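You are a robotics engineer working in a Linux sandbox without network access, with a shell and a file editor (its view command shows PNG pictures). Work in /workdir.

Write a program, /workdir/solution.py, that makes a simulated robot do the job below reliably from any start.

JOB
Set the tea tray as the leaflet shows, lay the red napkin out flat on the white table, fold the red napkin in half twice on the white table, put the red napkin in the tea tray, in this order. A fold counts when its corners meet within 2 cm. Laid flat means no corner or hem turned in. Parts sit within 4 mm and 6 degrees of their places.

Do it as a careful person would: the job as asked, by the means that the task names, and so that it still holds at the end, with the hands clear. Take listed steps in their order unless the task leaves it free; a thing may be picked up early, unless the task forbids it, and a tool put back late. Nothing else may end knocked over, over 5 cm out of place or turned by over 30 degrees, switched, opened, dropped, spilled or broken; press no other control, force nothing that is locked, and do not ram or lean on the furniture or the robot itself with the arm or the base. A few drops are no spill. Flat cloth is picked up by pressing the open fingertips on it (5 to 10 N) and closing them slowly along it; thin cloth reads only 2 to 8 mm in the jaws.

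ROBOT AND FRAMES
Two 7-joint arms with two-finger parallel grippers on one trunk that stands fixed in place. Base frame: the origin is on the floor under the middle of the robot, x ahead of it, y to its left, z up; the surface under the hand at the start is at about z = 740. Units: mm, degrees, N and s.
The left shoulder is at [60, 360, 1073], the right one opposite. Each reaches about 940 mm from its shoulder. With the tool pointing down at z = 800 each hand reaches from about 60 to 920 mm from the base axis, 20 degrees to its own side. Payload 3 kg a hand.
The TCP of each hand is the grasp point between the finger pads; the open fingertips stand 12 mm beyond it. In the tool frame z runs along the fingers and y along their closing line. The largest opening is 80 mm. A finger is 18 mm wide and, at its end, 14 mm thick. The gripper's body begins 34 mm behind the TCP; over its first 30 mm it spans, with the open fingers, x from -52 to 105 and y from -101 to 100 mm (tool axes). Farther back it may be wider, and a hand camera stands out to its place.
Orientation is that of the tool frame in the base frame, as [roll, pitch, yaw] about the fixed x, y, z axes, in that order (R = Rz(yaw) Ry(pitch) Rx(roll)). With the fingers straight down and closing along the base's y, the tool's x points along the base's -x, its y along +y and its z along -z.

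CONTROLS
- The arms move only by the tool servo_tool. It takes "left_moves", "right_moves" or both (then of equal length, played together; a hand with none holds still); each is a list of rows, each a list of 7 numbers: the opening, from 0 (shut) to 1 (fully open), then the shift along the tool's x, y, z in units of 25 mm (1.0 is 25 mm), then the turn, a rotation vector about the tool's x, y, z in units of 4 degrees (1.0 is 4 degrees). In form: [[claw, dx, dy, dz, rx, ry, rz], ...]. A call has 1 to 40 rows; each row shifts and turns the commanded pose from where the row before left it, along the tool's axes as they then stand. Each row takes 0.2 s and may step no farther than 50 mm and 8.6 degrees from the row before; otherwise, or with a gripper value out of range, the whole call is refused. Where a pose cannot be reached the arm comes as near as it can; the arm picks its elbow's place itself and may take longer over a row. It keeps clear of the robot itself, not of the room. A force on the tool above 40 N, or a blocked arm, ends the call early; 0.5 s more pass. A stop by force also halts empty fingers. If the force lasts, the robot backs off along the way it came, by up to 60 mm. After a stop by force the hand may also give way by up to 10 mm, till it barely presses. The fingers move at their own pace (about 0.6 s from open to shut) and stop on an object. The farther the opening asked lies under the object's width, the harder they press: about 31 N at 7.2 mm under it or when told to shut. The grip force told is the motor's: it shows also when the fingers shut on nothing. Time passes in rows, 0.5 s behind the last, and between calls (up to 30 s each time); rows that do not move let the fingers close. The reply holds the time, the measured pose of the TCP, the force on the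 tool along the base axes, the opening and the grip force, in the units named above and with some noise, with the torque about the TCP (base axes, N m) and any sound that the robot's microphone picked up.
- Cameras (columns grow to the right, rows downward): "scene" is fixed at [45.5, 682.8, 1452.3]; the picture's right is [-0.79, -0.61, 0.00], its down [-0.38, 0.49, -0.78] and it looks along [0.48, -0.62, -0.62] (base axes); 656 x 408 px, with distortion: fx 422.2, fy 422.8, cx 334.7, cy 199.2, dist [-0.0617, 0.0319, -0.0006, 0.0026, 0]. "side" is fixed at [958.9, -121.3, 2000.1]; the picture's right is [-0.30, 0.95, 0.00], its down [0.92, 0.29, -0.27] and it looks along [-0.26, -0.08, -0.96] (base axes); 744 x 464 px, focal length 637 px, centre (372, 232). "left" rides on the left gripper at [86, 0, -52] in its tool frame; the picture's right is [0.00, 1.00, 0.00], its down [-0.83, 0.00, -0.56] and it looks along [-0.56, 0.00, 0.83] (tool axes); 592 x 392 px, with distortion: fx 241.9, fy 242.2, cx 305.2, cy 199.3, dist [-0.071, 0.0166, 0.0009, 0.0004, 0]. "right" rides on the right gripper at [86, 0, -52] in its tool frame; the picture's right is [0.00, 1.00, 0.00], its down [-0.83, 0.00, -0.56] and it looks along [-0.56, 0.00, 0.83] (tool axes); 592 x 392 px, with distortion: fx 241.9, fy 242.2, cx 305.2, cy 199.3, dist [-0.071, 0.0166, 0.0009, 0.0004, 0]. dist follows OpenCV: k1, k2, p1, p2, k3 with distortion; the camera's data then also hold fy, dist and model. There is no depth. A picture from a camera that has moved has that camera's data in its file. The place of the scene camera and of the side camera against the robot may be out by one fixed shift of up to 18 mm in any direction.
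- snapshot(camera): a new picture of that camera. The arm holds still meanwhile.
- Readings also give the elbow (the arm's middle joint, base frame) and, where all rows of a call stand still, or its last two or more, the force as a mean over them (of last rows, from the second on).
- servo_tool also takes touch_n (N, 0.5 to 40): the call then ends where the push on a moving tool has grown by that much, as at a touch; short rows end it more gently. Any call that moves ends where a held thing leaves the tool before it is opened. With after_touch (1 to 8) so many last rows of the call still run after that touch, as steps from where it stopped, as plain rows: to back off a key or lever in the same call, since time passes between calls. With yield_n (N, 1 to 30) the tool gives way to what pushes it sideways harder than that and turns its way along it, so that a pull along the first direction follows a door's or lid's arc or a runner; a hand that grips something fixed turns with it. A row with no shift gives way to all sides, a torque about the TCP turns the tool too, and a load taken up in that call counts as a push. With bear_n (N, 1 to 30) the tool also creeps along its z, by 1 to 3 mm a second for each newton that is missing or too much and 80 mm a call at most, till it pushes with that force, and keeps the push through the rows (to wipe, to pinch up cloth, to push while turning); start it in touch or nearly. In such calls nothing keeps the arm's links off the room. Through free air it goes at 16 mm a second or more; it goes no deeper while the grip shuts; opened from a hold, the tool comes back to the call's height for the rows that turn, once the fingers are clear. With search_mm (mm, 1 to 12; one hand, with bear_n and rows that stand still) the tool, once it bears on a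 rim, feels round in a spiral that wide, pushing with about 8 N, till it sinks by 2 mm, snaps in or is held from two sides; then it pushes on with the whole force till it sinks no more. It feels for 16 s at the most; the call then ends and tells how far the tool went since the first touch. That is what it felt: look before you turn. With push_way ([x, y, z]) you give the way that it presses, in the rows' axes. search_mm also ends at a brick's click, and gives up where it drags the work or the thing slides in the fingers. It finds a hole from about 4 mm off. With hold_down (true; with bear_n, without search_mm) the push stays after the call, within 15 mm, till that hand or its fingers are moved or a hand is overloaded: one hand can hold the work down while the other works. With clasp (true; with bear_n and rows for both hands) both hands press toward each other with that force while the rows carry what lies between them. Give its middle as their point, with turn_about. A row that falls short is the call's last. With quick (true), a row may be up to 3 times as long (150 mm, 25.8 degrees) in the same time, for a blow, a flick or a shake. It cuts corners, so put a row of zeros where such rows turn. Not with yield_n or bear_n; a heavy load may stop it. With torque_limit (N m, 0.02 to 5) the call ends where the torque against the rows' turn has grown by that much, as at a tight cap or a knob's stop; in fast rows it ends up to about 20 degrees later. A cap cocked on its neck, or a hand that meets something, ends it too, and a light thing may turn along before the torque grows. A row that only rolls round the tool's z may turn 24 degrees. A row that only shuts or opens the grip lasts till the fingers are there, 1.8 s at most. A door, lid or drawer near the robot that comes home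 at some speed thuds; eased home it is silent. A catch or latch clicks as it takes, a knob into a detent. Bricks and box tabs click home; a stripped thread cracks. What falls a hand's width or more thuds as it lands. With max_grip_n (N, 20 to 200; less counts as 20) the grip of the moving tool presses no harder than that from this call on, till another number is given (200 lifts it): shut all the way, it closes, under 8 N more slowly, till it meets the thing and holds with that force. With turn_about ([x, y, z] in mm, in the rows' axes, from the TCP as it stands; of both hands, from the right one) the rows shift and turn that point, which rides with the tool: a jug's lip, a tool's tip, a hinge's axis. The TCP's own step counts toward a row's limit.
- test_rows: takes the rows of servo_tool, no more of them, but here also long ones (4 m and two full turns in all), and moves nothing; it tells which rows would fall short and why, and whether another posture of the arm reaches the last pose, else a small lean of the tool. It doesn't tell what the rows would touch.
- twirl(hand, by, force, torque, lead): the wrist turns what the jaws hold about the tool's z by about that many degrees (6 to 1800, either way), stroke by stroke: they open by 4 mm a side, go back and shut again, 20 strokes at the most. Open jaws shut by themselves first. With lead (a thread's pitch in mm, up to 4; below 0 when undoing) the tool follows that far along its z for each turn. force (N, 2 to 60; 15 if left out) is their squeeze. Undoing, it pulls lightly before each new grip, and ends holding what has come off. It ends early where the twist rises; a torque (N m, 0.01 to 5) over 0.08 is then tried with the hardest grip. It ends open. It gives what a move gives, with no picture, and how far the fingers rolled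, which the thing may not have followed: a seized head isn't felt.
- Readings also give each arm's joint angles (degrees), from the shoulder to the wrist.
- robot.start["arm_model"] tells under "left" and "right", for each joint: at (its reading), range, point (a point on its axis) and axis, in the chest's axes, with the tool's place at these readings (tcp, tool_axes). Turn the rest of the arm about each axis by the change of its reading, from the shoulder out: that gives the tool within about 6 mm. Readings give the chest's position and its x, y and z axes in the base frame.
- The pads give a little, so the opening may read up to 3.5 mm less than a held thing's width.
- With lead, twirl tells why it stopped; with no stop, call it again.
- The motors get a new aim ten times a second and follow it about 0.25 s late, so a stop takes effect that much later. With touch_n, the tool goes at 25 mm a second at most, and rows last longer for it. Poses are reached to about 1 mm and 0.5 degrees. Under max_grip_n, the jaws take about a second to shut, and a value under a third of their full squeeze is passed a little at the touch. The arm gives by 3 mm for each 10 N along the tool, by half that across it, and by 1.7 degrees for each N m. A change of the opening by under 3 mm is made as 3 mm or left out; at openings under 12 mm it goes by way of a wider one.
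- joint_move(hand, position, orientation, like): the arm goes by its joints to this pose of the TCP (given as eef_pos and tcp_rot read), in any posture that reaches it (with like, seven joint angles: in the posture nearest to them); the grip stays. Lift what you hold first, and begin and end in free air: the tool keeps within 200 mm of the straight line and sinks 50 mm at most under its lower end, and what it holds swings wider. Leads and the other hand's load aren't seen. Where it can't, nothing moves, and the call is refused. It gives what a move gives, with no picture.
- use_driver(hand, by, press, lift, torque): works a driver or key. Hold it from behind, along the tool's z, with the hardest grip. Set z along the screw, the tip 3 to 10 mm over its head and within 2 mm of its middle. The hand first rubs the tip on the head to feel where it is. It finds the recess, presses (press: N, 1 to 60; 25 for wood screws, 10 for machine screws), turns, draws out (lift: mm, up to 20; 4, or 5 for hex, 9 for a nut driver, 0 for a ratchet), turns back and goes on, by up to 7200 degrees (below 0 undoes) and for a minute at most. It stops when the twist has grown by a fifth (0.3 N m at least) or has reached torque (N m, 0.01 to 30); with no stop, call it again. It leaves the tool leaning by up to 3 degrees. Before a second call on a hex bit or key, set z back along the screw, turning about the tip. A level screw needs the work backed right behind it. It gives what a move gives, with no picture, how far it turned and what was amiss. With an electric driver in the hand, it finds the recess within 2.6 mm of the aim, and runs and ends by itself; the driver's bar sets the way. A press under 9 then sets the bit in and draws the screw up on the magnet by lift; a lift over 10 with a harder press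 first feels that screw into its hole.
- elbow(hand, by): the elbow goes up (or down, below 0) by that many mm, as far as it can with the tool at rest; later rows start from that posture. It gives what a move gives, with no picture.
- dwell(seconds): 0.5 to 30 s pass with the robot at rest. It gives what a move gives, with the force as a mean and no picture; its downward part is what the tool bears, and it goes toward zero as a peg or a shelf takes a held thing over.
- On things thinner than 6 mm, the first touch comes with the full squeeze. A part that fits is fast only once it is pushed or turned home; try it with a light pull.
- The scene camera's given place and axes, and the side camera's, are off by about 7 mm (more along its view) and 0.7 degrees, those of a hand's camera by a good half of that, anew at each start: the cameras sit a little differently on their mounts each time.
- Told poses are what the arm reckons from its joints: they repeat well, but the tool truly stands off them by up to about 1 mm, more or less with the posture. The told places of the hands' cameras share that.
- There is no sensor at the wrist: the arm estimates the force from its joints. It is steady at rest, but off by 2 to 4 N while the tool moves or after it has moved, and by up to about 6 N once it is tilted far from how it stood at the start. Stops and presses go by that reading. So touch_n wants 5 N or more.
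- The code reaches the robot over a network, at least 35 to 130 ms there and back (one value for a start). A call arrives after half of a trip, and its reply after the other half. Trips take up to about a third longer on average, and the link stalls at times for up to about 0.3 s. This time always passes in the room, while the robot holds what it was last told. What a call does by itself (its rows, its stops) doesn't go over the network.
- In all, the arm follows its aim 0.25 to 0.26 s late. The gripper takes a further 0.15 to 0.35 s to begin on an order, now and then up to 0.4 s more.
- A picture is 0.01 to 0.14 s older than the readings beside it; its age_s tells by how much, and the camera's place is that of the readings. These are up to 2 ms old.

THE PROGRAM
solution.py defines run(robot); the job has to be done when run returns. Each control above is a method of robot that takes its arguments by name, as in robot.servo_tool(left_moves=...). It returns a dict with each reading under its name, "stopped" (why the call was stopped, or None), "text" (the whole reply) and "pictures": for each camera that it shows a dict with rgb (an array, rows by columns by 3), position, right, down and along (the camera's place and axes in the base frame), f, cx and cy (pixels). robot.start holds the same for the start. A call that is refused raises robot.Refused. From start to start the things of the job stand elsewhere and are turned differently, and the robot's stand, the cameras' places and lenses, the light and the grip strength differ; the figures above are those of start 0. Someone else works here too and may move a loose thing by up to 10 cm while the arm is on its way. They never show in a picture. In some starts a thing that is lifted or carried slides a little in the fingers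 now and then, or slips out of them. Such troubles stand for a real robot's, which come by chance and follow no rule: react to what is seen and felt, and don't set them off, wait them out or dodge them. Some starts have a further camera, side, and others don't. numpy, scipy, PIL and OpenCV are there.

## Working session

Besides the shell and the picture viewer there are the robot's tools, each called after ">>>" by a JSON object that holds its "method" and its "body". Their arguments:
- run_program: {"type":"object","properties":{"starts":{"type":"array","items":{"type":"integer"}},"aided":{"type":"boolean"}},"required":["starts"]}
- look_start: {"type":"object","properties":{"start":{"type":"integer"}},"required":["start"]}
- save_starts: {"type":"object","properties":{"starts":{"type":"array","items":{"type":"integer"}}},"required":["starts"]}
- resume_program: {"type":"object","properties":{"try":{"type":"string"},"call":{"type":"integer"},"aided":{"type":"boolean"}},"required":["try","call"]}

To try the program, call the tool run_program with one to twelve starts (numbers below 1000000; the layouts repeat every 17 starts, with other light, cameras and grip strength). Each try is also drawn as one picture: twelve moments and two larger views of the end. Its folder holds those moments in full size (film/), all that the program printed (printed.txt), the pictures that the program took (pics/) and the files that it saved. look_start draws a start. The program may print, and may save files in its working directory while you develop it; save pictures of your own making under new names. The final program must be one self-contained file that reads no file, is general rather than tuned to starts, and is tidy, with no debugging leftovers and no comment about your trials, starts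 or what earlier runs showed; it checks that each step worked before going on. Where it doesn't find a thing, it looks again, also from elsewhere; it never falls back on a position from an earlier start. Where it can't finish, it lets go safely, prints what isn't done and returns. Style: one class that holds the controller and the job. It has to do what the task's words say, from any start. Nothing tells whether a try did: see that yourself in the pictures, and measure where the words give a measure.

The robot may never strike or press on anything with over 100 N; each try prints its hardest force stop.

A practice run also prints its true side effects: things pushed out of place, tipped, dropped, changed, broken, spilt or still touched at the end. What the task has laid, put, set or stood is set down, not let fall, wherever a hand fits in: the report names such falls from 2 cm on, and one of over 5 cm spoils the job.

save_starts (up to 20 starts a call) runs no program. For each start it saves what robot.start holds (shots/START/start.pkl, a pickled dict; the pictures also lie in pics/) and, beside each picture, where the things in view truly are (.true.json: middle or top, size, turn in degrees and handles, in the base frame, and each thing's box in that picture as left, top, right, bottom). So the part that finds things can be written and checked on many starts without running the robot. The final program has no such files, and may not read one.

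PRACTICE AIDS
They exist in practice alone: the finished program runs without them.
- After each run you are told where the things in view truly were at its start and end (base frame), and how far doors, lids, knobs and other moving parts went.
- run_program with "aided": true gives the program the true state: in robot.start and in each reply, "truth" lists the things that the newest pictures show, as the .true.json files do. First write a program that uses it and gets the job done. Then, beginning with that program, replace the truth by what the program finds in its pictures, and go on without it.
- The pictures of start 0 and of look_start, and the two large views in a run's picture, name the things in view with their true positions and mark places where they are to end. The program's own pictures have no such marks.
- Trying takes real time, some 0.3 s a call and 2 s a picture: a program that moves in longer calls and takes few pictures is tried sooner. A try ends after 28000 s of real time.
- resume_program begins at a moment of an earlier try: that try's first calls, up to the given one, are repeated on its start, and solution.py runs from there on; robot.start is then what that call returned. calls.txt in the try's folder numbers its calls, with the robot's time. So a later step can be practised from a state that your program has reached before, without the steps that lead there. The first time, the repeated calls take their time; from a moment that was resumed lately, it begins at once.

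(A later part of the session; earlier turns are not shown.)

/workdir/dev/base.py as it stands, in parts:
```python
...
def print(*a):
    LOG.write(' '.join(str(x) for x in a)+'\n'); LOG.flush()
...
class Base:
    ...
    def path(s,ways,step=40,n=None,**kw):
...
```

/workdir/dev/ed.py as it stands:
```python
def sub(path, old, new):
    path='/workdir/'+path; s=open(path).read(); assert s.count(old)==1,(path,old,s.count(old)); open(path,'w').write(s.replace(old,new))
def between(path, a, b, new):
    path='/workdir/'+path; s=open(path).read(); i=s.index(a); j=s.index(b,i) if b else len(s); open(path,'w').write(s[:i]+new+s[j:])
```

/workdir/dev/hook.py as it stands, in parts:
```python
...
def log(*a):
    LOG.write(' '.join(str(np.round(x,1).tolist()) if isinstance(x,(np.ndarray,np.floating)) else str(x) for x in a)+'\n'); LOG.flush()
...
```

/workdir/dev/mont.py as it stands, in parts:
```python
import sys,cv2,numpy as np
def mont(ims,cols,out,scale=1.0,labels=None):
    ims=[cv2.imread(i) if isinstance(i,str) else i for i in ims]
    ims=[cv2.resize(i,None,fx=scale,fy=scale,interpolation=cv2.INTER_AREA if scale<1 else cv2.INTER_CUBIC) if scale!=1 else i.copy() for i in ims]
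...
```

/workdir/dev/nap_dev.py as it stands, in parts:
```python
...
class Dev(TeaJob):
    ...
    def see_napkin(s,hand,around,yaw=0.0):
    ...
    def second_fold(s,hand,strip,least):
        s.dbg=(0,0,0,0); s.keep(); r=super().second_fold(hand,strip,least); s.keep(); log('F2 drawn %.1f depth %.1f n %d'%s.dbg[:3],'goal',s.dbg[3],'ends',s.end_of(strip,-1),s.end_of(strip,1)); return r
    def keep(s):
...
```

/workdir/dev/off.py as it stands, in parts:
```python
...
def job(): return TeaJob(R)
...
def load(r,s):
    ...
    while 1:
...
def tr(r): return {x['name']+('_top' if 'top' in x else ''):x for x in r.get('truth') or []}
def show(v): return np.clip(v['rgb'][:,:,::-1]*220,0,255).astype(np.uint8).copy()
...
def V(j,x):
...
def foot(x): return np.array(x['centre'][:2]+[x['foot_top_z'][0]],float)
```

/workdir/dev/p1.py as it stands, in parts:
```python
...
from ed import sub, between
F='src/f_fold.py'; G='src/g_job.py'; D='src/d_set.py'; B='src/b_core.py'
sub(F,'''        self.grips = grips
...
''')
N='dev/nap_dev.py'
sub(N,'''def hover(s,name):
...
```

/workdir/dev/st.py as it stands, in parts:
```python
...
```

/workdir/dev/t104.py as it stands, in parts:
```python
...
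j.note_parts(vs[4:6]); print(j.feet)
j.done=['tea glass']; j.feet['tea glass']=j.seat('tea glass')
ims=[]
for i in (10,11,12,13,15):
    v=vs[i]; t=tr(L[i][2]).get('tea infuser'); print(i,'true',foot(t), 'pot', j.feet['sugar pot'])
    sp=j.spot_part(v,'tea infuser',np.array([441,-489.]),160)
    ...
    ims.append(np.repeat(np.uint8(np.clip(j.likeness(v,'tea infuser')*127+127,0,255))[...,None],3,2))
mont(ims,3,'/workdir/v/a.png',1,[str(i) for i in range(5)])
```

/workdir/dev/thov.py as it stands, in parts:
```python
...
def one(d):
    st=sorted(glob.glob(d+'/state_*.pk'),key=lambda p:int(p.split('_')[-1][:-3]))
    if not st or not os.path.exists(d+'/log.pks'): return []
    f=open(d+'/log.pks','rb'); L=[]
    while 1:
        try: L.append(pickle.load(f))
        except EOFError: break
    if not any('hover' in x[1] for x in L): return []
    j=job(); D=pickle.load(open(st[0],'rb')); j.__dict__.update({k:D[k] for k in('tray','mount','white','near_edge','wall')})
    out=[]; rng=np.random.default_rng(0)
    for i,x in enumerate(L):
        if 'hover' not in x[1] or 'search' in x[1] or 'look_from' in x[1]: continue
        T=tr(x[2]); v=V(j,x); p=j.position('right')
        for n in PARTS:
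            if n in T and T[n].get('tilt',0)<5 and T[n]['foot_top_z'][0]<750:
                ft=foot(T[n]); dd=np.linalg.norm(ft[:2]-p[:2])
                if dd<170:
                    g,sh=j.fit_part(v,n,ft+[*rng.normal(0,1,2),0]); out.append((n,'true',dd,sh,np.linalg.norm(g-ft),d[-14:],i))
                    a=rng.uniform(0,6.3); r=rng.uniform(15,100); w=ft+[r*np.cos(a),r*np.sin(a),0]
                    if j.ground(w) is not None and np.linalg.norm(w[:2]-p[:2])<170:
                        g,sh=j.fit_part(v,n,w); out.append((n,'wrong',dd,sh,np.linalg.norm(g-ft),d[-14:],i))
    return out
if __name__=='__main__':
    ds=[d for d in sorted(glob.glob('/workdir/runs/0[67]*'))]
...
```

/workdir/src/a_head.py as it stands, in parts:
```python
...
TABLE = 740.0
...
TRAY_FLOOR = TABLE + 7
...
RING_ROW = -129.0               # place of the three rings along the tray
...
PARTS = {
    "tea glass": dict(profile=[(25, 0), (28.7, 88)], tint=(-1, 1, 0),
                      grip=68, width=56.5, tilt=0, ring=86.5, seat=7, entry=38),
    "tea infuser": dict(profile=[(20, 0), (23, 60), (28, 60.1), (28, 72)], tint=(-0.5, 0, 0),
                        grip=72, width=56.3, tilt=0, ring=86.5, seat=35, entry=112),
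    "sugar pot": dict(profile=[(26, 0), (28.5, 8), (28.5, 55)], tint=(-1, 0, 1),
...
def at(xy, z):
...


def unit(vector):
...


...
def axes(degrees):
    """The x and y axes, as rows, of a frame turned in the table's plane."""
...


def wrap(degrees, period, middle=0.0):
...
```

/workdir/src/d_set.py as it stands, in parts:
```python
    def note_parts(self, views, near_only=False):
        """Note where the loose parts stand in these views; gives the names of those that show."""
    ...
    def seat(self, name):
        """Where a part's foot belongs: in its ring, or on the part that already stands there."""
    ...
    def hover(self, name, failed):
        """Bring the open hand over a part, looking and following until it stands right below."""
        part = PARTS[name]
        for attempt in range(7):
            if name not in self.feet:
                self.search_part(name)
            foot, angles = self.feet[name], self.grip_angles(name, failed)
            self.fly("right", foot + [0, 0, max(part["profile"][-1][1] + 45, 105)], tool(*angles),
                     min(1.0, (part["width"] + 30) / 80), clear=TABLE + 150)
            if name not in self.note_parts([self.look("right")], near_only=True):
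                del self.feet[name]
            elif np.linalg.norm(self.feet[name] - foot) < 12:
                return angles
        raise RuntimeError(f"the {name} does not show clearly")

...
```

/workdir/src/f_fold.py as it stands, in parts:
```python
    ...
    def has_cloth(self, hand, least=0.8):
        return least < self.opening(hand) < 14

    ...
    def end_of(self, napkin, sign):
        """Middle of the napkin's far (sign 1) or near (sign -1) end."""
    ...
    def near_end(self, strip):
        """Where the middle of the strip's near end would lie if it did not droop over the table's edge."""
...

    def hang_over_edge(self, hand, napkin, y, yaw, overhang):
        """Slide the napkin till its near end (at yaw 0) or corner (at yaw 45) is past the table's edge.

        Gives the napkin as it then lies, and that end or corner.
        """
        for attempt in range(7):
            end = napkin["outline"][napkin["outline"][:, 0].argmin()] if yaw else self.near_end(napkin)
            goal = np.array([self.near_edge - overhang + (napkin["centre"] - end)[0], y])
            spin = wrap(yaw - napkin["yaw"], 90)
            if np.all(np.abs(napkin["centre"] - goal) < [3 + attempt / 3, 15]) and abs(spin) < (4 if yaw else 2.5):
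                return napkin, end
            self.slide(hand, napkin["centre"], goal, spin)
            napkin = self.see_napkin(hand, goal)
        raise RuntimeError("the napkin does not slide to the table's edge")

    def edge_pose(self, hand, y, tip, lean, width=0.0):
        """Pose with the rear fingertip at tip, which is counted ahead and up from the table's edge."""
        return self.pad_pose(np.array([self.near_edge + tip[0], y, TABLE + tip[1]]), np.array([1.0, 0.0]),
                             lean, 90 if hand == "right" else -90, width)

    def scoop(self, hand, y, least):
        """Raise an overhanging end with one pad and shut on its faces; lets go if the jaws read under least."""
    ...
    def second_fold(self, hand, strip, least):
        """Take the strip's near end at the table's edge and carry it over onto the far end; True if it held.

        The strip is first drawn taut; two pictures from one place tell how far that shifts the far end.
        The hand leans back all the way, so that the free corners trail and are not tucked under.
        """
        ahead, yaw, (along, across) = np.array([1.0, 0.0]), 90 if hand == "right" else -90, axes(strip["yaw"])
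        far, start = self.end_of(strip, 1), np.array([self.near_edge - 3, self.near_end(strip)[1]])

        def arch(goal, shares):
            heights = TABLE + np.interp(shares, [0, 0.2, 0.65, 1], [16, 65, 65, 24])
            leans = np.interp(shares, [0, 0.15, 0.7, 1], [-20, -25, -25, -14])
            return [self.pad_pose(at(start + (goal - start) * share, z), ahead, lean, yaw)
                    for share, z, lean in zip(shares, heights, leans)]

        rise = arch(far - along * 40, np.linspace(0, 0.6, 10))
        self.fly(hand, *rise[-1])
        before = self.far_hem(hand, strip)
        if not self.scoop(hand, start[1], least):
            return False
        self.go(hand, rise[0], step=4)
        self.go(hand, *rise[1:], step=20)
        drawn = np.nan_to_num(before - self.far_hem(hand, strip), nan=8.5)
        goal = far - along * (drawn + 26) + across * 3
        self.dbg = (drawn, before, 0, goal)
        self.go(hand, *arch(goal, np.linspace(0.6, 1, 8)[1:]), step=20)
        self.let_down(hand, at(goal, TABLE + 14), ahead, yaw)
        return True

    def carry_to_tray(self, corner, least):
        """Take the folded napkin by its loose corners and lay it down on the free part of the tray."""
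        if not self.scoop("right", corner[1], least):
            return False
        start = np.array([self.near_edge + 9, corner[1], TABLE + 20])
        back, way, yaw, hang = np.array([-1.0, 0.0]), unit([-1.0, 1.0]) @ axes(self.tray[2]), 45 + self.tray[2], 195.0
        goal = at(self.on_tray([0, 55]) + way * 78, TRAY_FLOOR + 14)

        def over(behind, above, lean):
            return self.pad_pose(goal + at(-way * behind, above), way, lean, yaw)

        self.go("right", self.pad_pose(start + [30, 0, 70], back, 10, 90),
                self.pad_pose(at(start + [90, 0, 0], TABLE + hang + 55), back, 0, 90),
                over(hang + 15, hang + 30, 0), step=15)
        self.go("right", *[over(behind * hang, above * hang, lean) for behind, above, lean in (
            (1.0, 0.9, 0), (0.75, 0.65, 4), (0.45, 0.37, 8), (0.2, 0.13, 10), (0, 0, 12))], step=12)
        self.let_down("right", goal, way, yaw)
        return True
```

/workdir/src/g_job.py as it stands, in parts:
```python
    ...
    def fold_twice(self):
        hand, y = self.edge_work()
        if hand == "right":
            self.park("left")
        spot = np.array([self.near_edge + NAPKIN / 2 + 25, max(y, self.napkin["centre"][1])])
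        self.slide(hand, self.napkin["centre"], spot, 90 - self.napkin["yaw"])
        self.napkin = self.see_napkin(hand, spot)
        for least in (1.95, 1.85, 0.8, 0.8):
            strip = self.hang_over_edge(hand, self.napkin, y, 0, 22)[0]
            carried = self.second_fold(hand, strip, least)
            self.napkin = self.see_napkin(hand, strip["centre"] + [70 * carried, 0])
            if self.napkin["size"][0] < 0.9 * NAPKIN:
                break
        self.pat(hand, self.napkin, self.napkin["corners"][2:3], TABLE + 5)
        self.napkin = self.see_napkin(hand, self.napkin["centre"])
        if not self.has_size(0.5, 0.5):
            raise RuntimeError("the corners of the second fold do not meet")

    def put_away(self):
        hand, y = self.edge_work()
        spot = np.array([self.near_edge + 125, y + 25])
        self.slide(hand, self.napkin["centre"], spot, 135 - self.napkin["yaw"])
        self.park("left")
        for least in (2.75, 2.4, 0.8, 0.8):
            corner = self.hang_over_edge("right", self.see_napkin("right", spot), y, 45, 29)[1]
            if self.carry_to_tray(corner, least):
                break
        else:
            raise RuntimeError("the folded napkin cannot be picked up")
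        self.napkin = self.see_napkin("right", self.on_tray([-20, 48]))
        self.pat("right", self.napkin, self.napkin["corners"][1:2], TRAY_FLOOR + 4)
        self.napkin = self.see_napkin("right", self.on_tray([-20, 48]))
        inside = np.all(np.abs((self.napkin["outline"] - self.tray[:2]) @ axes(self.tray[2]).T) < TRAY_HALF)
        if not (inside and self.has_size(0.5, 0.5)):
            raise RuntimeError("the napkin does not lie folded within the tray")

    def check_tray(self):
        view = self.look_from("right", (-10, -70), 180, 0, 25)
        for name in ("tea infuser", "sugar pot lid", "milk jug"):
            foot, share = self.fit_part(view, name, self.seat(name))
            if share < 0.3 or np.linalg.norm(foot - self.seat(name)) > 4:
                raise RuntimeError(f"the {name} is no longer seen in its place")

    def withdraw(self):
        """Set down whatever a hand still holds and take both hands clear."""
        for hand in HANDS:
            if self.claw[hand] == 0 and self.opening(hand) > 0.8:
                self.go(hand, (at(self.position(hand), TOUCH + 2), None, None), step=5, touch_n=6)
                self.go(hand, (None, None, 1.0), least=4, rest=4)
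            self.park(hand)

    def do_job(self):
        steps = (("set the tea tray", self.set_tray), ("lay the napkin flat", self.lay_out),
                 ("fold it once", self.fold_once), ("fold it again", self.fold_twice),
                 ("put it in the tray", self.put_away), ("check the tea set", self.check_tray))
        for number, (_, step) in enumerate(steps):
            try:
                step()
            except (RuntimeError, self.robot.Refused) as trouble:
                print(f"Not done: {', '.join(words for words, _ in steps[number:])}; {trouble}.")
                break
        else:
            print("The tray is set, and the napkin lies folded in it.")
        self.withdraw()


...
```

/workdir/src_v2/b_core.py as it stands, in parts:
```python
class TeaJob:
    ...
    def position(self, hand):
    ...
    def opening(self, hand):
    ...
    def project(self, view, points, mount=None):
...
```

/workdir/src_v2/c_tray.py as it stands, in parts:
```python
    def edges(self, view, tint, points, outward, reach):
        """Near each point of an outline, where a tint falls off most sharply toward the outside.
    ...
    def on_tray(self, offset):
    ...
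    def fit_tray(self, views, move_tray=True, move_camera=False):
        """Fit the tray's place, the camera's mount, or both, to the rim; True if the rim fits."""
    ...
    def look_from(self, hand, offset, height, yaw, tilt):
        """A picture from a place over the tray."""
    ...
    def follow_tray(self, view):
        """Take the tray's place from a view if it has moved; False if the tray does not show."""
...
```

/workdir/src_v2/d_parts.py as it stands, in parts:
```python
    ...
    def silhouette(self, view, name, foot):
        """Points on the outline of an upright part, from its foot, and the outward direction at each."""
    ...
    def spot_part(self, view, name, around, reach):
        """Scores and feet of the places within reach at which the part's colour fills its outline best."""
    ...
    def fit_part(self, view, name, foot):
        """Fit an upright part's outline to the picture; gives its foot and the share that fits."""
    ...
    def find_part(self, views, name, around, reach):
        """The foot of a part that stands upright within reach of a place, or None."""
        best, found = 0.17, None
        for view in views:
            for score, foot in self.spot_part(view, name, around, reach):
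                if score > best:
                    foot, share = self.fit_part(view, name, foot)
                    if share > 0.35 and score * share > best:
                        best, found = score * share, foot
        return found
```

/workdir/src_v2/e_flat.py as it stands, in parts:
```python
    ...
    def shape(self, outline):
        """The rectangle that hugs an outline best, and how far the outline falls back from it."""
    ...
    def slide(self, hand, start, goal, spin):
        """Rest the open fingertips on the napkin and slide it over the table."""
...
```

```bash
cd /workdir/dev; cat > tg.py <<'E'
from off import *
def prep(r,s):
    d=glob.glob(f'/workdir/runs/{r:03d}_*start{s}')[0]
    st=sorted(glob.glob(d+'/state_*.pk'),key=lambda p:int(p.split('_')[-1][:-3]))
    j=job(); D=pickle.load(open(st[-1],'rb')); j.__dict__.update(D); return j,load(r,s)
def draw(j,v,n,ft):
    pts,out=j.silhouette(v,n,ft); px,ac,sh=j.edges(v,PARTS[n]['tint'],ft+pts,out,2); uv=j.project(v,ft+pts)
    im=cv2.resize(show(v),None,fx=3,fy=3)
    for p,q,a,s in zip(uv,px,ac,sh):
        ok=abs((p-q)@a)<1 and s>0.009
        cv2.circle(im,tuple(np.int32(p*3+1)),2,(0,255,0) if ok else (0,0,255) if s>0.009 else (255,0,0),-1)
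    c=np.int32(uv.mean(0)*3); c=np.clip(c,300,np.array(im.shape[1::-1])-300); return im[c[1]-300:c[1]+300,c[0]-300:c[0]+300]
if __name__=='__main__':
    ims=[]
    for r,s in((63,40),(72,58),(76,97),(76,98),(76,111),(76,126)):
        j,L=prep(r,s); i=7 if s<98 else -1; n='tea glass' if s<98 else 'tea infuser'; v=V(j,L[i]); ft=foot(tr(L[i][2])[n]); g,sh=j.fit_part(v,n,ft if s<98 else j.seat(n)); print(s,g-ft,sh,g-j.seat(n))
        ims.append(draw(j,v,n,g))
    mont(ims,3,'/workdir/v/a.png',1,['']*6)
E
python tg.py
```

```text
40 [0.1 0.7 0. ] 0.35443037974683544 [-294.9  350.4   -7. ]
58 [0.3 0.4 0. ] 0.391304347826087 [-289.9  355.6   -7. ]
97 [0.3 0.2 0. ] 0.3780487804878049 [-211.   365.2   -7. ]
98 [0.5 0.6 0. ] 0.2569373072970195 [1.4 0.6 0. ]
111 [1.2 0.9 0. ] 0.26973026973026976 [1.  0.2 0. ]
126 [2.  1.9 0. ] 0.20833333333333334 [1.6 1.3 0. ]
```

View /workdir/v/a.png

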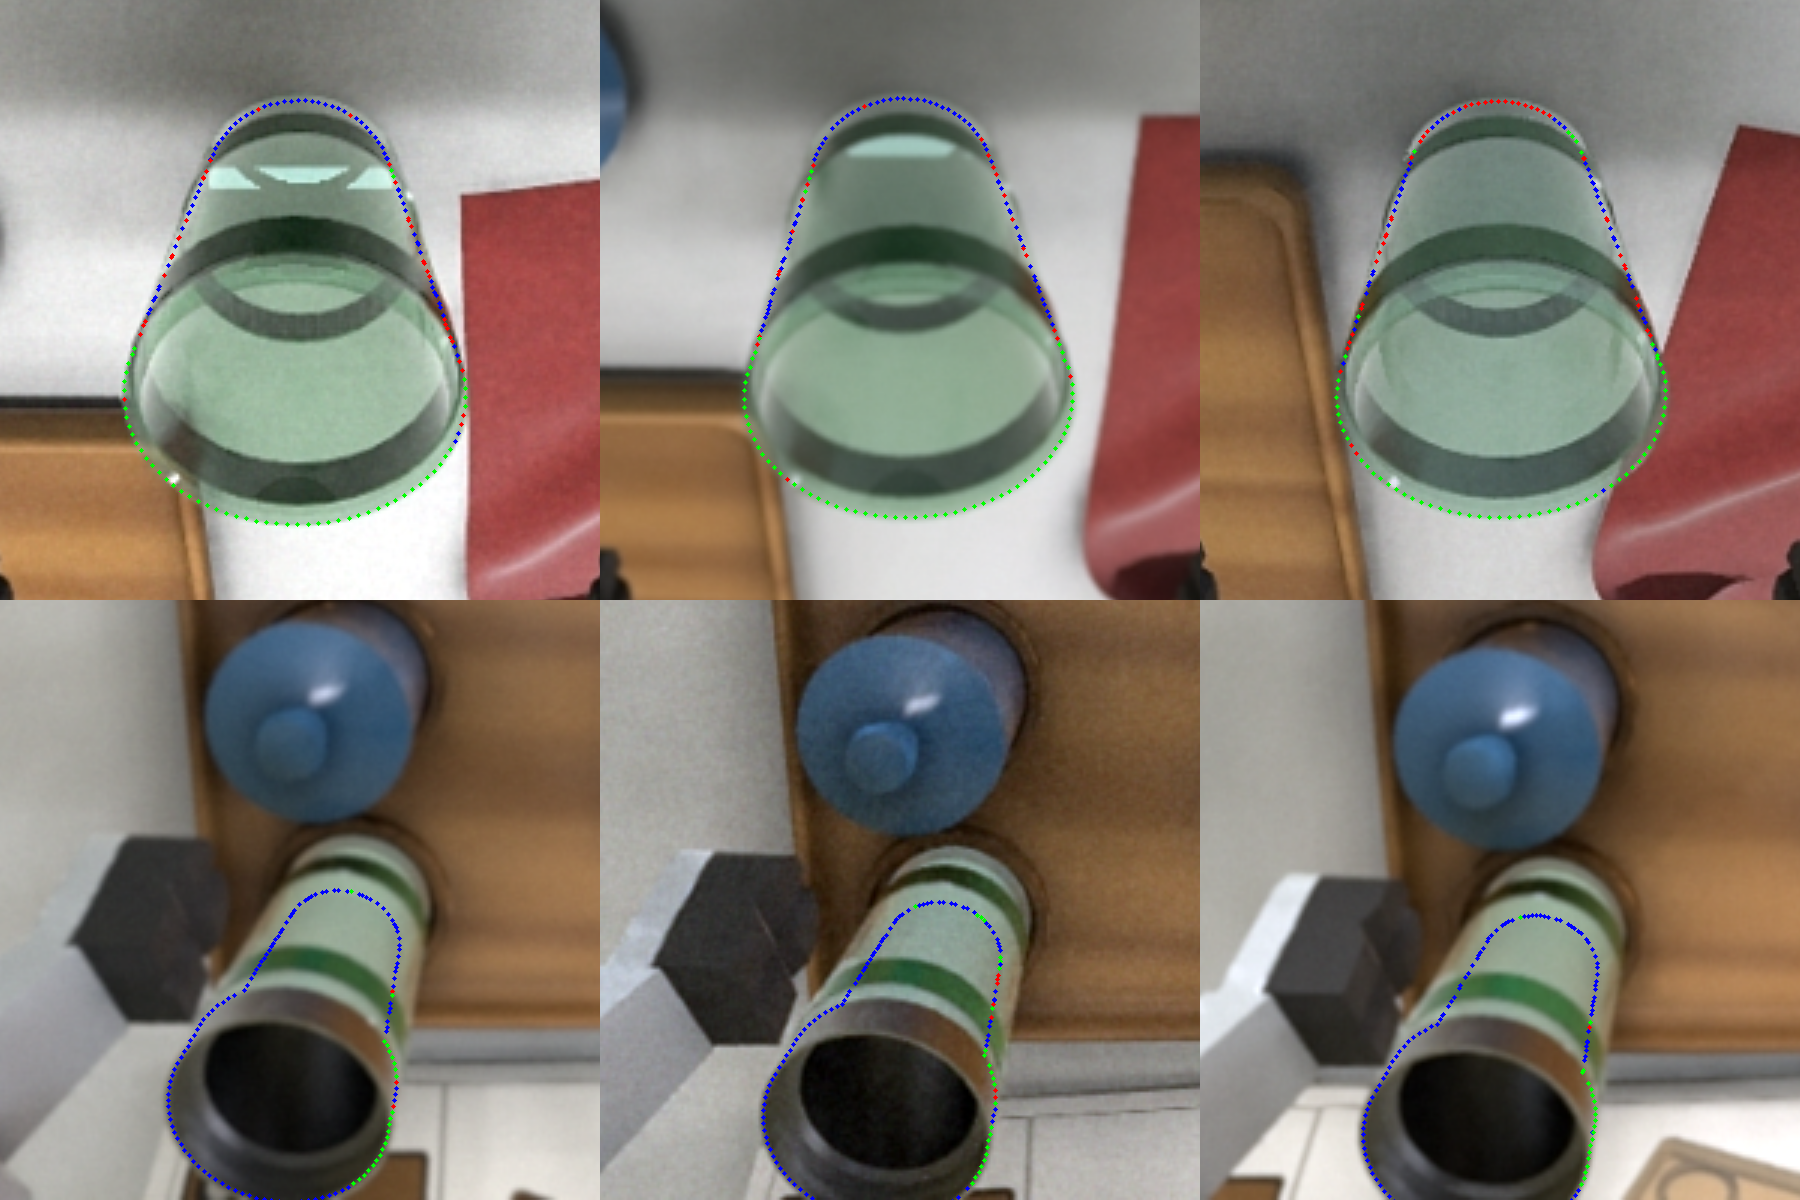

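```bash
cd /workdir; for d in runs/076_*start126 $(grep -l -E "^H (left|right) 1[0-9]\." runs/074_*/log.txt | xargs -n1 dirname); do echo $d; grep -n -B4 -A8 -E "^H (left|right) 1[0-9]\." $d/log.txt | cut -c1-190; done; grep -h "^H " runs/07[3-6]_*/log.txt | awk '{print $3}' | sort -n | tr '\n' ' '
```

```text
runs/076_start126
218-  #182 [365] scoop/second_fold right n=25 [281.2, 177.7, 780.4] [-148.1, 0.1, -90.2] F [-1.5, 0.2, -0.4] open 79.2 
219-  #183 [368] scoop/second_fold right n=14 [251.0, 177.7, 766.2] [-148.0, 0.1, -89.7] F [-1.1, 0.5, 0.1] open 11.9 
220-  #184 snap right 42 rel/has_cloth/scoop/second_fold/second_fold
221-T scooped right open 11.9 lean 32 (-72,14,12) (-58,27,7)
222:H right 11.9  
223-  #185 [370] second_fold/second_fold right n=4 [243.9, 177.6, 767.7] [-160.0, 0.1, -90.1] F [-0.1, 0.5, 0.0] open 11.9 
224-  #186 [373] second_fold/second_fold right n=14 [394.7, 177.6, 816.2] [-154.8, 0.0, -89.9] F [-0.9, 0.3, -0.6] open 11.9 
225-  #187 snap right 43 far_hem/second_fold/second_fold/fold_twice
226-  #188 [376] second_fold/second_fold right n=10 [507.9, 178.9, 776.5] [-166.1, -0.1, -90.2] F [-1.1, -0.2, -0.1] open 11.9 
227-  #189 [378] let_down/second_fold right n=8 [514.9, 180.3, 767.7] [160.0, -0.1, -90.1] F [1.1, 0.5, 0.6] open 2.2 
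228-  #190 [380] let_down/second_fold right n=5 [514.9, 180.3, 767.7] [160.0, -0.1, -90.1] F [1.0, 0.5, 0.5] open 16.2 
229-  #191 [383] let_down/second_fold right n=10 [541.7, 180.1, 769.9] [168.0, -0.1, -90.0] F [-0.2, 0.0, 0.8] open 56.2 
230-  #192 [384] let_down/second_fold right n=3 [538.8, 179.9, 836.9] [179.7, 0.1, -90.1] F [0.6, -0.6, -0.1] open 56.2 
runs/074_start93
239-  #194 [391] scoop/second_fold right n=23 [377.9, 74.2, 779.5] [-148.1, -0.1, -89.7] F [-1.0, -0.2, -3.3] open 77.5 
240-  #195 [395] scoop/second_fold right n=14 [348.7, 74.7, 766.3] [-147.7, 0.2, -90.2] F [-0.1, -0.1, -3.4] open 13.0 
241-  #196 snap right 45 rel/has_cloth/scoop/second_fold/second_fold
242-T scooped right open 13.0 lean 32 (-57,30,-1) (-29,26,-1)
243:H right 13.0  
244-  #197 [396] second_fold/second_fold right n=4 [344.1, 74.4, 768.0] [-160.0, -0.2, -90.2] F [0.7, -1.7, -1.7] open 13.0 
245-  #198 [399] second_fold/second_fold right n=14 [491.9, 76.1, 815.1] [-155.0, 0.0, -89.6] F [-0.3, -0.3, -2.1] open 13.0 
246-  #199 snap right 46 second_fold/second_fold
247-  #200 [403] second_fold/second_fold right n=14 [344.0, 74.9, 769.1] [-160.3, -0.1, -90.3] F [0.7, -2.3, -2.6] open 13.0 
248-  #201 [408] let_go/second_fold right n=22 [347.5, 73.8, 805.2] [-168.0, 0.3, -89.8] F [1.6, -2.0, -1.3] open 79.0 
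249-C [[637, 158, 742], [447, 112, 790], [459, 88, 793], [630, 152, 741]]
250-F2 drawn 7.5 depth 28.2 n 40 goal [607.0, 80.6] ends [333.0, 74.4] [640.5, 78.2]
251-  #202 [411] see_napkin/see_napkin right n=15 [462.5, 77.0, 1075.8] [-179.7, -10.1, 179.9] F [-0.3, -4.5, -1.5] open 79.0 
runs/074_start96
249-  #202 [428] scoop/second_fold left n=23 [431.2, 124.1, 780.7] [147.6, 0.2, 90.3] F [0.6, 0.8, 0.1] open 80.0 
250-  #203 [432] scoop/second_fold left n=14 [401.1, 124.6, 766.9] [148.2, -0.1, 89.7] F [1.9, 1.2, 0.1] open 12.2 
251-  #204 snap left 47 rel/has_cloth/scoop/second_fold/second_fold
252-T scooped left open 12.2 lean 32 (58,-27,0) (34,-28,0)
253:H left 12.2  
254-  #205 [434] second_fold/second_fold left n=4 [394.0, 124.6, 767.4] [159.7, -0.3, 90.2] F [1.8, 1.2, 0.9] open 12.2 
255-  #206 [437] second_fold/second_fold left n=14 [542.2, 123.9, 814.9] [155.2, 0.2, 89.9] F [1.2, -0.1, 1.1] open 12.2 
256-  #207 snap left 48 second_fold/second_fold
257-  #208 [441] second_fold/second_fold left n=14 [394.4, 124.4, 768.3] [160.1, 0.2, 89.9] F [1.2, 1.4, 2.4] open 12.2 
258-  #209 [446] let_go/second_fold left n=22 [398.2, 123.8, 805.8] [168.0, -0.2, 90.0] F [0.2, 0.9, 0.4] open 79.2 
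259-C [[690, 207, 742], [518, 193, 820], [511, 167, 813], [683, 202, 741]]
260-F2 drawn 12.0 depth 32.5 n 39 goal [652.9, 126.6] ends [381.9, 124.4] [690.9, 123.6]
261-  #210 [450] see_napkin/see_napkin left n=15 [513.5, 124.7, 1075.4] [179.8, -10.0, -179.8] F [-1.2, 1.4, 0.8] open 79.2 
0.9 1.3 1.9 1.9 1.9 1.9 1.9 1.9 1.9 1.9 1.9 2.0 2.0 2.0 2.0 2.0 2.0 2.0 2.0 2.0 2.0 2.0 2.0 2.0 2.0 2.0 2.0 2.0 2.0 2.0 2.0 2.0 2.0 2.0 2.0 2.0 2.0 2.0 2.0 2.0 2.0 2.1 2.1 2.1 2.1 2.1 2.1 2.1 2.1 2.1 2.1 2.1 2.1 2.1 2.1 2.2 2.2 2.2 2.2 2.2 2.2 2.2 2.2 2.2 2.2 2.2 2.2 2.2 2.2 2.2 2.2 2.2 2.2 2.2 2.2 2.2 2.3 2.3 2.3 2.3 2.3 2.3 2.3 2.3 2.3 2.3 2.3 2.3 2.3 2.3 2.3 2.3 2.3 2.3 2.3 2.3 2.3 2.4 2.4 2.5 2.5 2.5 2.5 2.5 2.5 2.5 2.5 2.8 2.9 2.9 3.0 3.0 3.0 3.0 3.0 3.1 3.1 3.1 3.1 3.1 3.1 3.1 3.1 3.2 3.2 3.2 3.2 3.2 3.2 3.2 3.3 3.3 3.4 3.4 3.4 3.4 3.5 11.9 12.2 13.0 
```

```bash
cd /workdir/dev; cat f3.py; python f3.py 76; python f3.py 75; cd ..; python dev/st.py 76
```

```text
from off import *
import re
for R_ in sys.argv[1:]:
  for d in sorted(glob.glob(f'/workdir/runs/{int(R_):03d}_*')):
    r,s=d.split('/')[-1].split('_')[0],d.split('start')[-1]
    t=open(d+'/log.txt').read(); f=re.findall(r'^F2 drawn (\S+) depth (\S+) n \d+ goal \[(\S+),',t,re.M); V_=re.findall(r'^V (.*)',t,re.M) or '-'*9
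    L=load(r,s); ids=[i for i,x in enumerate(L) if x[1].startswith(('second_fold','far_hem')) and 'scooped' in L[i-1][1]]
    for i,g,v in zip(ids,f,V_):
        C=[np.array(tr(L[k][2])['red napkin']['own_corners']) for k in(i-2,i-1,i,i+1)]
        far=[(c[0,0]+c[3,0])/2 for c in C]; h=L[i][0]
        def loc(k,c):
            st=L[k][3]; Rm=Rotation.from_euler('xyz',st[h+'_tcp_rot'],degrees=True).as_matrix(); l=(c[1:3]-st[h+'_eef_pos'])@Rm
            return (12-l[:,2]).round()
        e=tr(L[3][2])['tea tray']['centre'][0]-274
        print(s,v,h[0],L[i][3][h+'_opening'],'over',(e-C[0][1:3,0]).round(),'c2-c1',(C[0][2]-C[0][1])[1].round(),'drawn',g[0],'far',np.array(far[1:])-far[0],'hem',loc(i-1,C[1]),loc(i,C[2]),*(('land',(C[3][1:3,0]-float(g[2])).round(),'c0-c1 %d'%(C[3][0,0]-C[3][1,0])) if C[3][1,0]>e+100 else ()))
100 - r 2.3 over [11. 16.] c2-c1 -5.0 drawn 10.5 far [  0. -10. -10.] hem [16. 14.] [20. 17.] land [32. 27.] c0-c1 -3
101 - r 2.2 over [13. 16.] c2-c1 -6.0 drawn 9.1 far [ 0. -9. -9.] hem [10. -2.] [ 9. -7.] land [32. 21.] c0-c1 0
102 - l 2.0 over [12. 17.] c2-c1 -6.0 drawn 10.5 far [ -0.5 -10.   -5.5] hem [10.  8.] [17. 10.] land [35. 24.] c0-c1 0
103 - l 2.3 over [10. 15.] c2-c1 -5.0 drawn 12.0 far [ -1.  -11.5 -10.5] hem [14. 15.] [16.  8.] land [34. 28.] c0-c1 -2
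106 - r 2.2 over [13. 18.] c2-c1 -5.0 drawn 10.5 far [ 0.  -8.5 -8.5] hem [9. 0.] [13. -2.] land [31. 24.] c0-c1 2
111 - l 2.0 over [13. 17.] c2-c1 -5.0 drawn 7.5 far [ 0.  -7.  -6.5] hem [ 9. 13.] [12.  5.] land [30. 23.] c0-c1 3
113 - l 2.2 over [14. 18.] c2-c1 -4.0 drawn 7.4 far [ 0.5 -6.  -5.5] hem [10. 12.] [11.  5.] land [30. 24.] c0-c1 3
126 - r 11.9 over [12. 16.] c2-c1 -6.0 drawn 4.5 far [ 0.  -5.  -4.5] hem [12.  7.] [14. 14.] land [27. 19.] c0-c1 5
97 - r 2.3 over [13. 17.] c2-c1 -7.0 drawn 10.5 far [ 0.  -9.5 -9.5] hem [16. 19.] [19. 18.] land [32. 26.] c0-c1 -1
98 - l 2.3 over [13. 18.] c2-c1 -6.0 drawn 6.0 far [ 0.  -5.5 -5. ] hem [ 9. 14.] [ 9. 15.] land [30. 24.] c0-c1 2
99 - l 2.1 over [11. 15.] c2-c1 -6.0 drawn 6.0 far [ 0.  -4.  -4.5] hem [ 6. 10.] [9. 2.] land [34. 28.] c0-c1 -1
97 ['SEARCH tea infuser'] L 2.1 R 2.1 R 2.3 R 3.4
  f1 174 160x323 g10 (-22,-312,1) (0,0,2) (-7,9,1) (-31,-304,1) t755 m321
  f2 210 168x163 g12 (-1,1,2) (0,0,2) (-6,-5,8) (-7,-7,1) t768 m10 pre 10 drawn 10.5 depth 1.5 
  end [-8. 64.] 173x165 g11 (-3,2,8) (0,0,10) (4,-10,15) (4,-5,8) t763 m16 pre 16 tip 13
98 ['ASIDE sugar pot lid', 'HIGH milk jug 6.6', 'HIGH milk jug 8.5', 'HIGH milk jug 6.6', 'HIGH milk jug 8.2', 'HIGH milk jug 6.3', 'HIGH milk jug 6.3', 'sits milk jug True high 6.3 RETAKEN of', 'FAILED the tea infuser is no longer se'] L 2.0 R 2.0 L 2.3 R 3.0
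  f1 181 160x322 g9 (-4,-312,2) (0,0,2) (-6,9,1) (-8,-305,1) t754 m321
  f2 215 163x170 g14 (2,-2,2) (0,0,2) (-6,-1,5) (-5,-6,1) t756 m9 pre 9 drawn 6.0 depth 4.5 n
  end [-8. 63.] 167x169 g7 (2,4,9) (0,0,9) (0,-7,12) (6,-6,8) t761 m12 pre 12 tip 9
99 [] L 1.9 R 1.9 L 2.1 R 3.4
  f1 167 160x323 g10 (-21,-312,1) (0,0,2) (-6,9,1) (-27,-304,1) t754 m321
  f2 201 162x169 g14 (-1,1,1) (0,0,2) (-6,-2,9) (-8,-6,1) t760 m10 pre 10 drawn 6.0 depth -1.5 
  end [-12.  66.] 167x166 g8 (1,0,8) (0,0,10) (1,-10,15) (5,-8,8) t762 m12 pre 12 tip 12
100 ['HIGH sugar pot lid 5.9', 'HIGH sugar pot lid 6.4', 'HIGH sugar pot lid 6.0', 'HIGH sugar pot lid 7.0'] L 2.0 R 2.0 R 2.3 R 3.3
  f1 170 159x323 g10 (-12,-310,1) (0,0,2) (-6,10,1) (-18,-303,1) t754 m320
  f2 206 166x162 g9 (-3,3,1) (0,0,2) (-4,-1,10) (-10,-3,1) t758 m11 pre 10 drawn 10.5 depth -1.5
  end [-10.  66.] 167x171 g8 (-1,-2,9) (0,0,9) (3,-9,17) (2,-9,8) t762 m12 pre 12 tip 12
101 [] L 2.0 R 2.0 R 2.2 R 3.1
  f1 156 159x325 g10 (-6,-314,2) (0,0,2) (-5,7,1) (-13,-306,1) t754 m321
  f2 192 162x169 g13 (0,1,1) (0,0,3) (-10,-2,11) (-7,-6,1) t761 m14 pre 17 drawn 9.1 depth 0.1 n
  end [-9. 63.] 165x167 g7 (-1,2,9) (0,0,10) (2,-12,16) (3,-5,8) t760 m16 pre 16 tip 14
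102 [] L 2.0 R 2.0 L 2.0 R 3.1
  f1 162 159x322 g9 (-14,-313,1) (0,0,2) (-5,7,1) (-20,-305,1) t754 m320
  f2 196 164x159 g8 (0,5,2) (0,0,3) (-11,-2,8) (-4,-2,1) t764 m14 pre 14 drawn 10.5 depth 4.5 
  end [-5. 66.] 171x166 g10 (-4,4,8) (0,0,9) (2,-13,13) (2,-4,8) t764 m19 pre 18 tip 18
103 [] L 2.0 R 2.0 L 2.3 R 3.1
  f1 163 160x321 g10 (-18,-309,3) (0,0,2) (-6,9,1) (-21,-305,1) t754 m318
  f2 197 168x161 g9 (-2,3,2) (0,0,2) (-7,-2,7) (-5,0,1) t761 m9 pre 8 drawn 12.0 depth 0.0 
  end [-3. 67.] 168x164 g8 (-5,2,9) (0,0,10) (1,-9,14) (-2,-3,8) t767 m13 pre 13 tip 11
104 ['SEARCH tea infuser', 'SEARCH tea infuser', 'SEARCH tea infuser', 'SEARCH tea infuser', 'SEARCH tea infuser', 'FAILED the tea infuser does not show c'] 
106 ['ASIDE milk jug'] L 2.1 R 2.1 R 2.2 R 3.4
  f1 176 159x324 g9 (3,-313,2) (0,0,2) (-5,9,1) (-4,-304,1) t755 m322
  f2 212 161x169 g13 (2,2,2) (0,0,3) (-6,-2,12) (-6,-4,1) t760 m13 pre 16 drawn 10.5 depth 0.0 
  end [-5. 66.] 167x167 g6 (-1,3,9) (0,0,10) (2,-8,15) (3,-3,8) t761 m13 pre 13 tip 13
111 ['FAILED the tea infuser is no longer se'] L 2.0 R 2.0 L 2.0 R 3.1
  f1 159 161x324 g10 (-22,-312,2) (0,0,2) (-5,9,1) (-25,-305,1) t755 m321
  f2 193 170x162 g10 (3,-6,2) (0,0,2) (-7,-1,7) (-3,-9,1) t757 m12 pre 12 drawn 7.5 depth 0.0 n
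  end [-7. 66.] 170x168 g9 (4,6,9) (0,0,9) (1,-9,14) (6,-3,8) t764 m16 pre 16 tip 14
113 [] L 2.0 R 2.0 L 2.2 R 3.2
  f1 169 160x324 g10 (-10,-313,2) (0,0,2) (-5,8,1) (-16,-306,1) t754 m321
  f2 203 167x161 g9 (3,1,1) (0,0,3) (-6,-1,7) (-4,-5,1) t758 m11 pre 11 drawn 7.4 depth 5.8 n
  end [-6. 67.] 166x166 g6 (0,3,8) (0,0,9) (2,-9,13) (5,-4,8) t761 m13 pre 13 tip 13
126 ['FAILED the tea infuser is no longer se'] L 2.2 R 2.2 R 11.9 R 3.2
  f1 159 160x322 g11 (-21,-312,2) (0,0,2) (-6,10,1) (-24,-304,1) t754 m322
  f2 199 168x160 g9 (5,-1,2) (0,0,3) (-7,-5,10) (-3,-4,1) t760 m15 pre 17 drawn 4.5 depth 0.0 n
  end [-6. 63.] 170x167 g9 (0,8,8) (0,0,9) (3,-9,16) (2,-3,7) t763 m19 pre 23 tip 18Traceback (most recent call last):
  File "/workdir/dev/f3.py", line 7, in <module>
    L=load(r,s); ids=[i for i,x in enumerate(L) if x[1].startswith(('second_fold','far_hem')) and 'scooped' in L[i-1][1]]
  File "/workdir/dev/off.py", line 11, in load
    f=open(glob.glob(f'/workdir/runs/{int(r):03d}_*start{s}/log.pks')[0],'rb'); L=[]
           ~~~~~~~~~~~~~~~~~~~~~~~~~~~~~~~~~~~~~~~~~~~~~~~~~~~~~~~~~~^^^
IndexError: list index out of range
```

```bash
cd /workdir; cp -r src src_v3; python - <<'E'
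import sys; sys.path.insert(0,'dev')
from ed import *
sub('src/d_parts.py','''        best, found = 0.17, None
        for view in views:
            for score, foot in self.spot_part(view, name, around, reach):
                if score > best:
                    foot, share = self.fit_part(view, name, foot)
                    if share > 0.35 and score * share > best:''','''        best, found = 0.15, None
        last_seen = [(0.5, self.feet[name])] if name in self.feet else []
        for view in views:
            for score, foot in self.spot_part(view, name, around, reach) + last_seen:
                if score > best:
                    foot, share = self.fit_part(view, name, foot)
                    if share > 0.3 and score * share > best:''')
sub('src/d_set.py','''                del self.feet[name]
''','''                del self.feet[name]
                failed = failed + [angles[0]]
''')
sub('src/f_fold.py','least < self.opening(hand) < 14','least < self.opening(hand) < 18')
sub('src/f_fold.py','''        goal = far - along * (drawn + 26) + across * 3
        self.dbg = (drawn, before, 0, goal)
''','''        goal = far - along * (drawn + np.interp(drawn, [5, 20], [21, 27])) + across * 3
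''')
between('src/g_job.py','    def check_tray(self):','    def withdraw','''    def check_tray(self):
        """Look once more at the top part in each ring."""
        for name in ("milk jug", "sugar pot lid", "tea infuser"):
            view = self.look_from("right", (PARTS[name]["ring"], RING_ROW), 160, self.tray[2], 0)
            self.follow_tray(view)
            foot, share = self.fit_part(view, name, self.seat(name))
            if share < 0.3 or np.linalg.norm(foot - self.seat(name)) > 4:
                raise RuntimeError(f"the {name} is no longer seen in its place")

''')
sub('dev/nap_dev.py','''        s.dbg=(0,0,0,0); s.keep(); r=super().second_fold(hand,strip,least); s.keep(); log('F2 drawn %.1f depth %.1f n %d'%s.dbg[:3],'goal',s.dbg[3],'ends',s.end_of(strip,-1),s.end_of(strip,1)); return r''','''        s.hems=[]; s.goal=np.zeros(2); s.keep(); r=super().second_fold(hand,strip,least); s.keep(); log('F2 drawn %.1f depth %.1f n %d'%(s.hems[0]-s.hems[-1],s.hems[0],0),'goal',s.goal,'ends',s.end_of(strip,-1),s.end_of(strip,1)); return r
    def far_hem(s,*a):
        r=super().far_hem(*a); s.hems.append(r); return r
    def let_down(s,hand,tip,*a):
        s.goal=tip[:2]; return super().let_down(hand,tip,*a)''')
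E
diff -r src src_v3 | grep -c '^[<>]'; cd dev; cat > tfind.py <<'E'
"""replay all part sightings of logged runs with the current finder and compare with the truth"""
from off import *
import os
from multiprocessing import Pool
def one(d):
    st=sorted(glob.glob(d+'/state_*.pk'),key=lambda p:int(p.split('_')[-1][:-3]))
    if not os.path.exists(d+'/log.pks'): return []
    f=open(d+'/log.pks','rb'); L=[]
    while 1:
        try: L.append(pickle.load(f))
        except EOFError: break
    if not any('hover' in x[1] for x in L) or 'find_tray' not in L[0][1] or not tr(L[3][2]): return []
    j=job(); T={}
    for x in L[:7]: T.update(tr(x[2]))
    cal=[V(j,x) for x in L if x[0]=='right' and 'calibrate' in x[1]][:5]; j.white={}; V(j,L[0]); cal=[V(j,x) for x in L if x[0]=='right' and 'calibrate' in x[1]][:5]
    j.tray=np.array(T['tea tray']['centre'][:2]+[0.]); j.fit_tray(cal,True,True); j.near_edge=j.tray[0]-274; j.wall=j.tray[1]-450
    out=[]
    def rec(i,shown,T,kind):
        p=j.position('right')
        for n in PARTS:
            if n in j.done: continue
            if n in shown: out.append((d[-14:],i,kind,n,'err',np.linalg.norm(j.feet[n]-foot(T[n])) if n in T else -1))
            elif n in T and (kind=='survey' or np.linalg.norm(foot(T[n])[:2]-p[:2])<15): out.append((d[-14:],i,kind,n,'miss',0))
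    rec(5,j.note_parts(cal[3:]),T,'survey')
    for i,x in enumerate(L):
        if x[1].startswith('hover'):
            T=tr(x[2])
            for n in PARTS:
                if n in T and n not in j.done and np.linalg.norm(foot(T[n])-j.seat(n))<5: j.done.append(n); j.feet[n]=foot(T[n])
            v=V(j,x); rec(i,j.note_parts([v],near_only=True),T,'hover')
            for n in PARTS:
                if n in T and n not in j.done and (n not in j.feet or np.linalg.norm(j.feet[n]-foot(T[n]))>150): j.feet[n]=foot(T[n])
    return out
if __name__=='__main__':
    ds=[d for d in sorted(glob.glob('/workdir/runs/0[67]*'))]
    R_=sum(Pool(2).map(one,ds),[])
    print(len(R_))
    for r in R_:
        if r[4]=='miss' or r[5]>4 or r[5]<0: print(r)
E
time python tfind.py
```

```text
19
1194
('ns/061_start39', 5, 'survey', 'tea infuser', 'miss', 0)
('ns/062_start38', 20, 'hover', 'milk jug', 'miss', 0)
('ns/062_start39', 5, 'survey', 'tea infuser', 'miss', 0)
('ns/062_start42', 13, 'hover', 'sugar pot lid', 'err', np.float64(4.161417286191706))
('ns/062_start43', 10, 'hover', 'sugar pot lid', 'err', np.float64(4.094400406241883))
('ns/069_start36', 12, 'hover', 'tea infuser', 'miss', 0)
('ns/069_start38', 20, 'hover', 'milk jug', 'miss', 0)
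('ns/069_start39', 5, 'survey', 'tea infuser', 'miss', 0)
('ns/069_start43', 5, 'survey', 'sugar pot', 'miss', 0)
('ns/069_start43', 10, 'hover', 'sugar pot lid', 'err', np.float64(4.873455341110124))
('ns/069_start45', 13, 'hover', 'sugar pot lid', 'err', np.float64(4.238235449301278))
('ns/072_start55', 22, 'hover', 'milk jug', 'miss', 0)
('ns/073_start72', 23, 'hover', 'milk jug', 'miss', 0)
('ns/073_start79', 5, 'survey', 'tea infuser', 'err', np.float64(6.7883360734102425))
('ns/073_start79', 13, 'hover', 'sugar pot lid', 'err', np.float64(5.5075686137041755))
('ns/074_start89', 21, 'hover', 'milk jug', 'miss', 0)
('ns/074_start92', 13, 'hover', 'sugar pot lid', 'err', np.float64(6.654124374531141))
('ns/074_start96', 5, 'survey', 'tea infuser', 'err', np.float64(4.775498749343543))
('s/076_start106', 20, 'hover', 'milk jug', 'miss', 0)
('s/076_start111', 10, 'hover', 'sugar pot lid', 'err', np.float64(4.071261347970595))
('s/076_start113', 5, 'survey', 'tea infuser', 'err', np.float64(5.659817850591569))
real	2m44.768s
user	5m21.693s
sys	0m2.725s
```

```bash
cd /workdir; python - <<'E'
import sys; sys.path.insert(0,'dev')
from ed import *
between('src/f_fold.py','    def hang_over_edge(','    def edge_pose(','''    def near_corner(self, napkin):
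        return napkin["outline"][napkin["outline"][:, 0].argmin()]

    def hang_over_edge(self, hand, napkin, y, yaw, overhang):
        """Slide the napkin till its near end (at yaw 0) or corner (at yaw 45) is past the table's edge."""
        for attempt in range(7):
            end = self.near_corner(napkin) if yaw else self.near_end(napkin)
            goal = np.array([self.near_edge - overhang + (napkin["centre"] - end)[0], y])
            spin = wrap(yaw - napkin["yaw"], 90)
            placed = np.all(np.abs(napkin["centre"] - goal) < [3 + attempt / 3, 15])
            if placed and abs(spin) < (4 if yaw else 2.5):
                return napkin
            self.slide(hand, napkin["centre"], goal, spin)
            napkin = self.see_napkin(hand, goal)
        raise RuntimeError("the napkin does not slide to the table's edge")

''')
sub('src/g_job.py','self.hang_over_edge(hand, self.napkin, y, 0, 22)[0]','self.hang_over_edge(hand, self.napkin, y, 0, 22)')
sub('src/g_job.py','''            corner = self.hang_over_edge("right", self.see_napkin("right", spot), y, 45, 29)[1]
            if self.carry_to_tray(corner, least):''','''            self.napkin = self.hang_over_edge("right", self.see_napkin("right", spot), y, 45, 29)
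            if self.carry_to_tray(self.near_corner(self.napkin)[1], least):''')
between('src/f_fold.py','    def carry_to_tray(','        def over(','''    def carry_to_tray(self, y, least):
        """Take the folded napkin by its loose corners and lay it down on the free part of the tray."""
        if not self.scoop("right", y, least):
            return False
        start, back = np.array([self.near_edge + 9, y, TABLE + 20]), np.array([-1.0, 0.0])
        way, yaw, hang = unit([-1.0, 1.0]) @ axes(self.tray[2]), 45 + self.tray[2], 195.0
        goal = at(self.on_tray([0, 55]) + way * 78, TRAY_FLOOR + 14)

''')
sub('src/g_job.py','except (RuntimeError, self.robot.Refused) as trouble','except (RuntimeError, ValueError, self.robot.Refused) as trouble')
E
cat src/[a-g]_*.py > /tmp/all.py; awk 'length>110{print FILENAME":"FNR": "length": "$0}' src/[a-g]_*.py; python -m pyflakes /tmp/all.py 2>&1 | head; for n in $(grep -oP '(?<=def )\w+' /tmp/all.py); do c=$(grep -c "\b$n\b" /tmp/all.py); [ $c -lt 2 ] && echo unused $n; done; for n in $(grep -oP '^[A-Z_]+(?= =)' /tmp/all.py); do c=$(grep -c "\b$n\b" /tmp/all.py); [ $c -lt 2 ] && echo unused $n; done; grep -n '"area"' /tmp/all.py
```

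```text
src/d_parts.py:14: 114:         passing = points[:, None, :2] + (rays[:, :2] / rays[:, 2:])[:, None] * (levels - points[:, 2:])[..., None]
src/d_set.py:39: 114:                 points += [p for radius, z in PARTS[other]["profile"] for p in foot + circle * radius + [0, 0, z]]
src/d_set.py:98: 112:         room = np.minimum(80, np.linalg.norm(others - np.array([start, goal])[:, None], axis=2).min(axis=0) - 1)
src/d_set.py:157: 116:             return min([np.linalg.norm(foot - place) for other, foot in self.feet.items() if other != name] + [150])
src/d_set.py:159: 116:         place = max((at(self.on_tray((x, y)), TRAY_FLOOR) for y in (20, 70, 120) for x in (-30, 30, -80)), key=room)
src/f_fold.py:26: 114:                 middles.append(halfway + frame[1] * np.median(local[np.all(np.abs(local) < [20, 60], axis=1), 1]))
src/f_fold.py:94: 112:         """Raise an overhanging end with one pad and shut on its faces; lets go if the jaws read under least."""
src/f_fold.py:105: 118:             self.go(hand, *[self.edge_pose(hand, y, tip, lean, widths[max(0, i - 2)])[:2] + (widths[min(i, 10)] / 80,)
python3.13: No module named pyflakes
unused __init__
unused run
718:                "gaps": gaps(yaw), "area": cv2.contourArea(outline.astype(np.float32)),
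```

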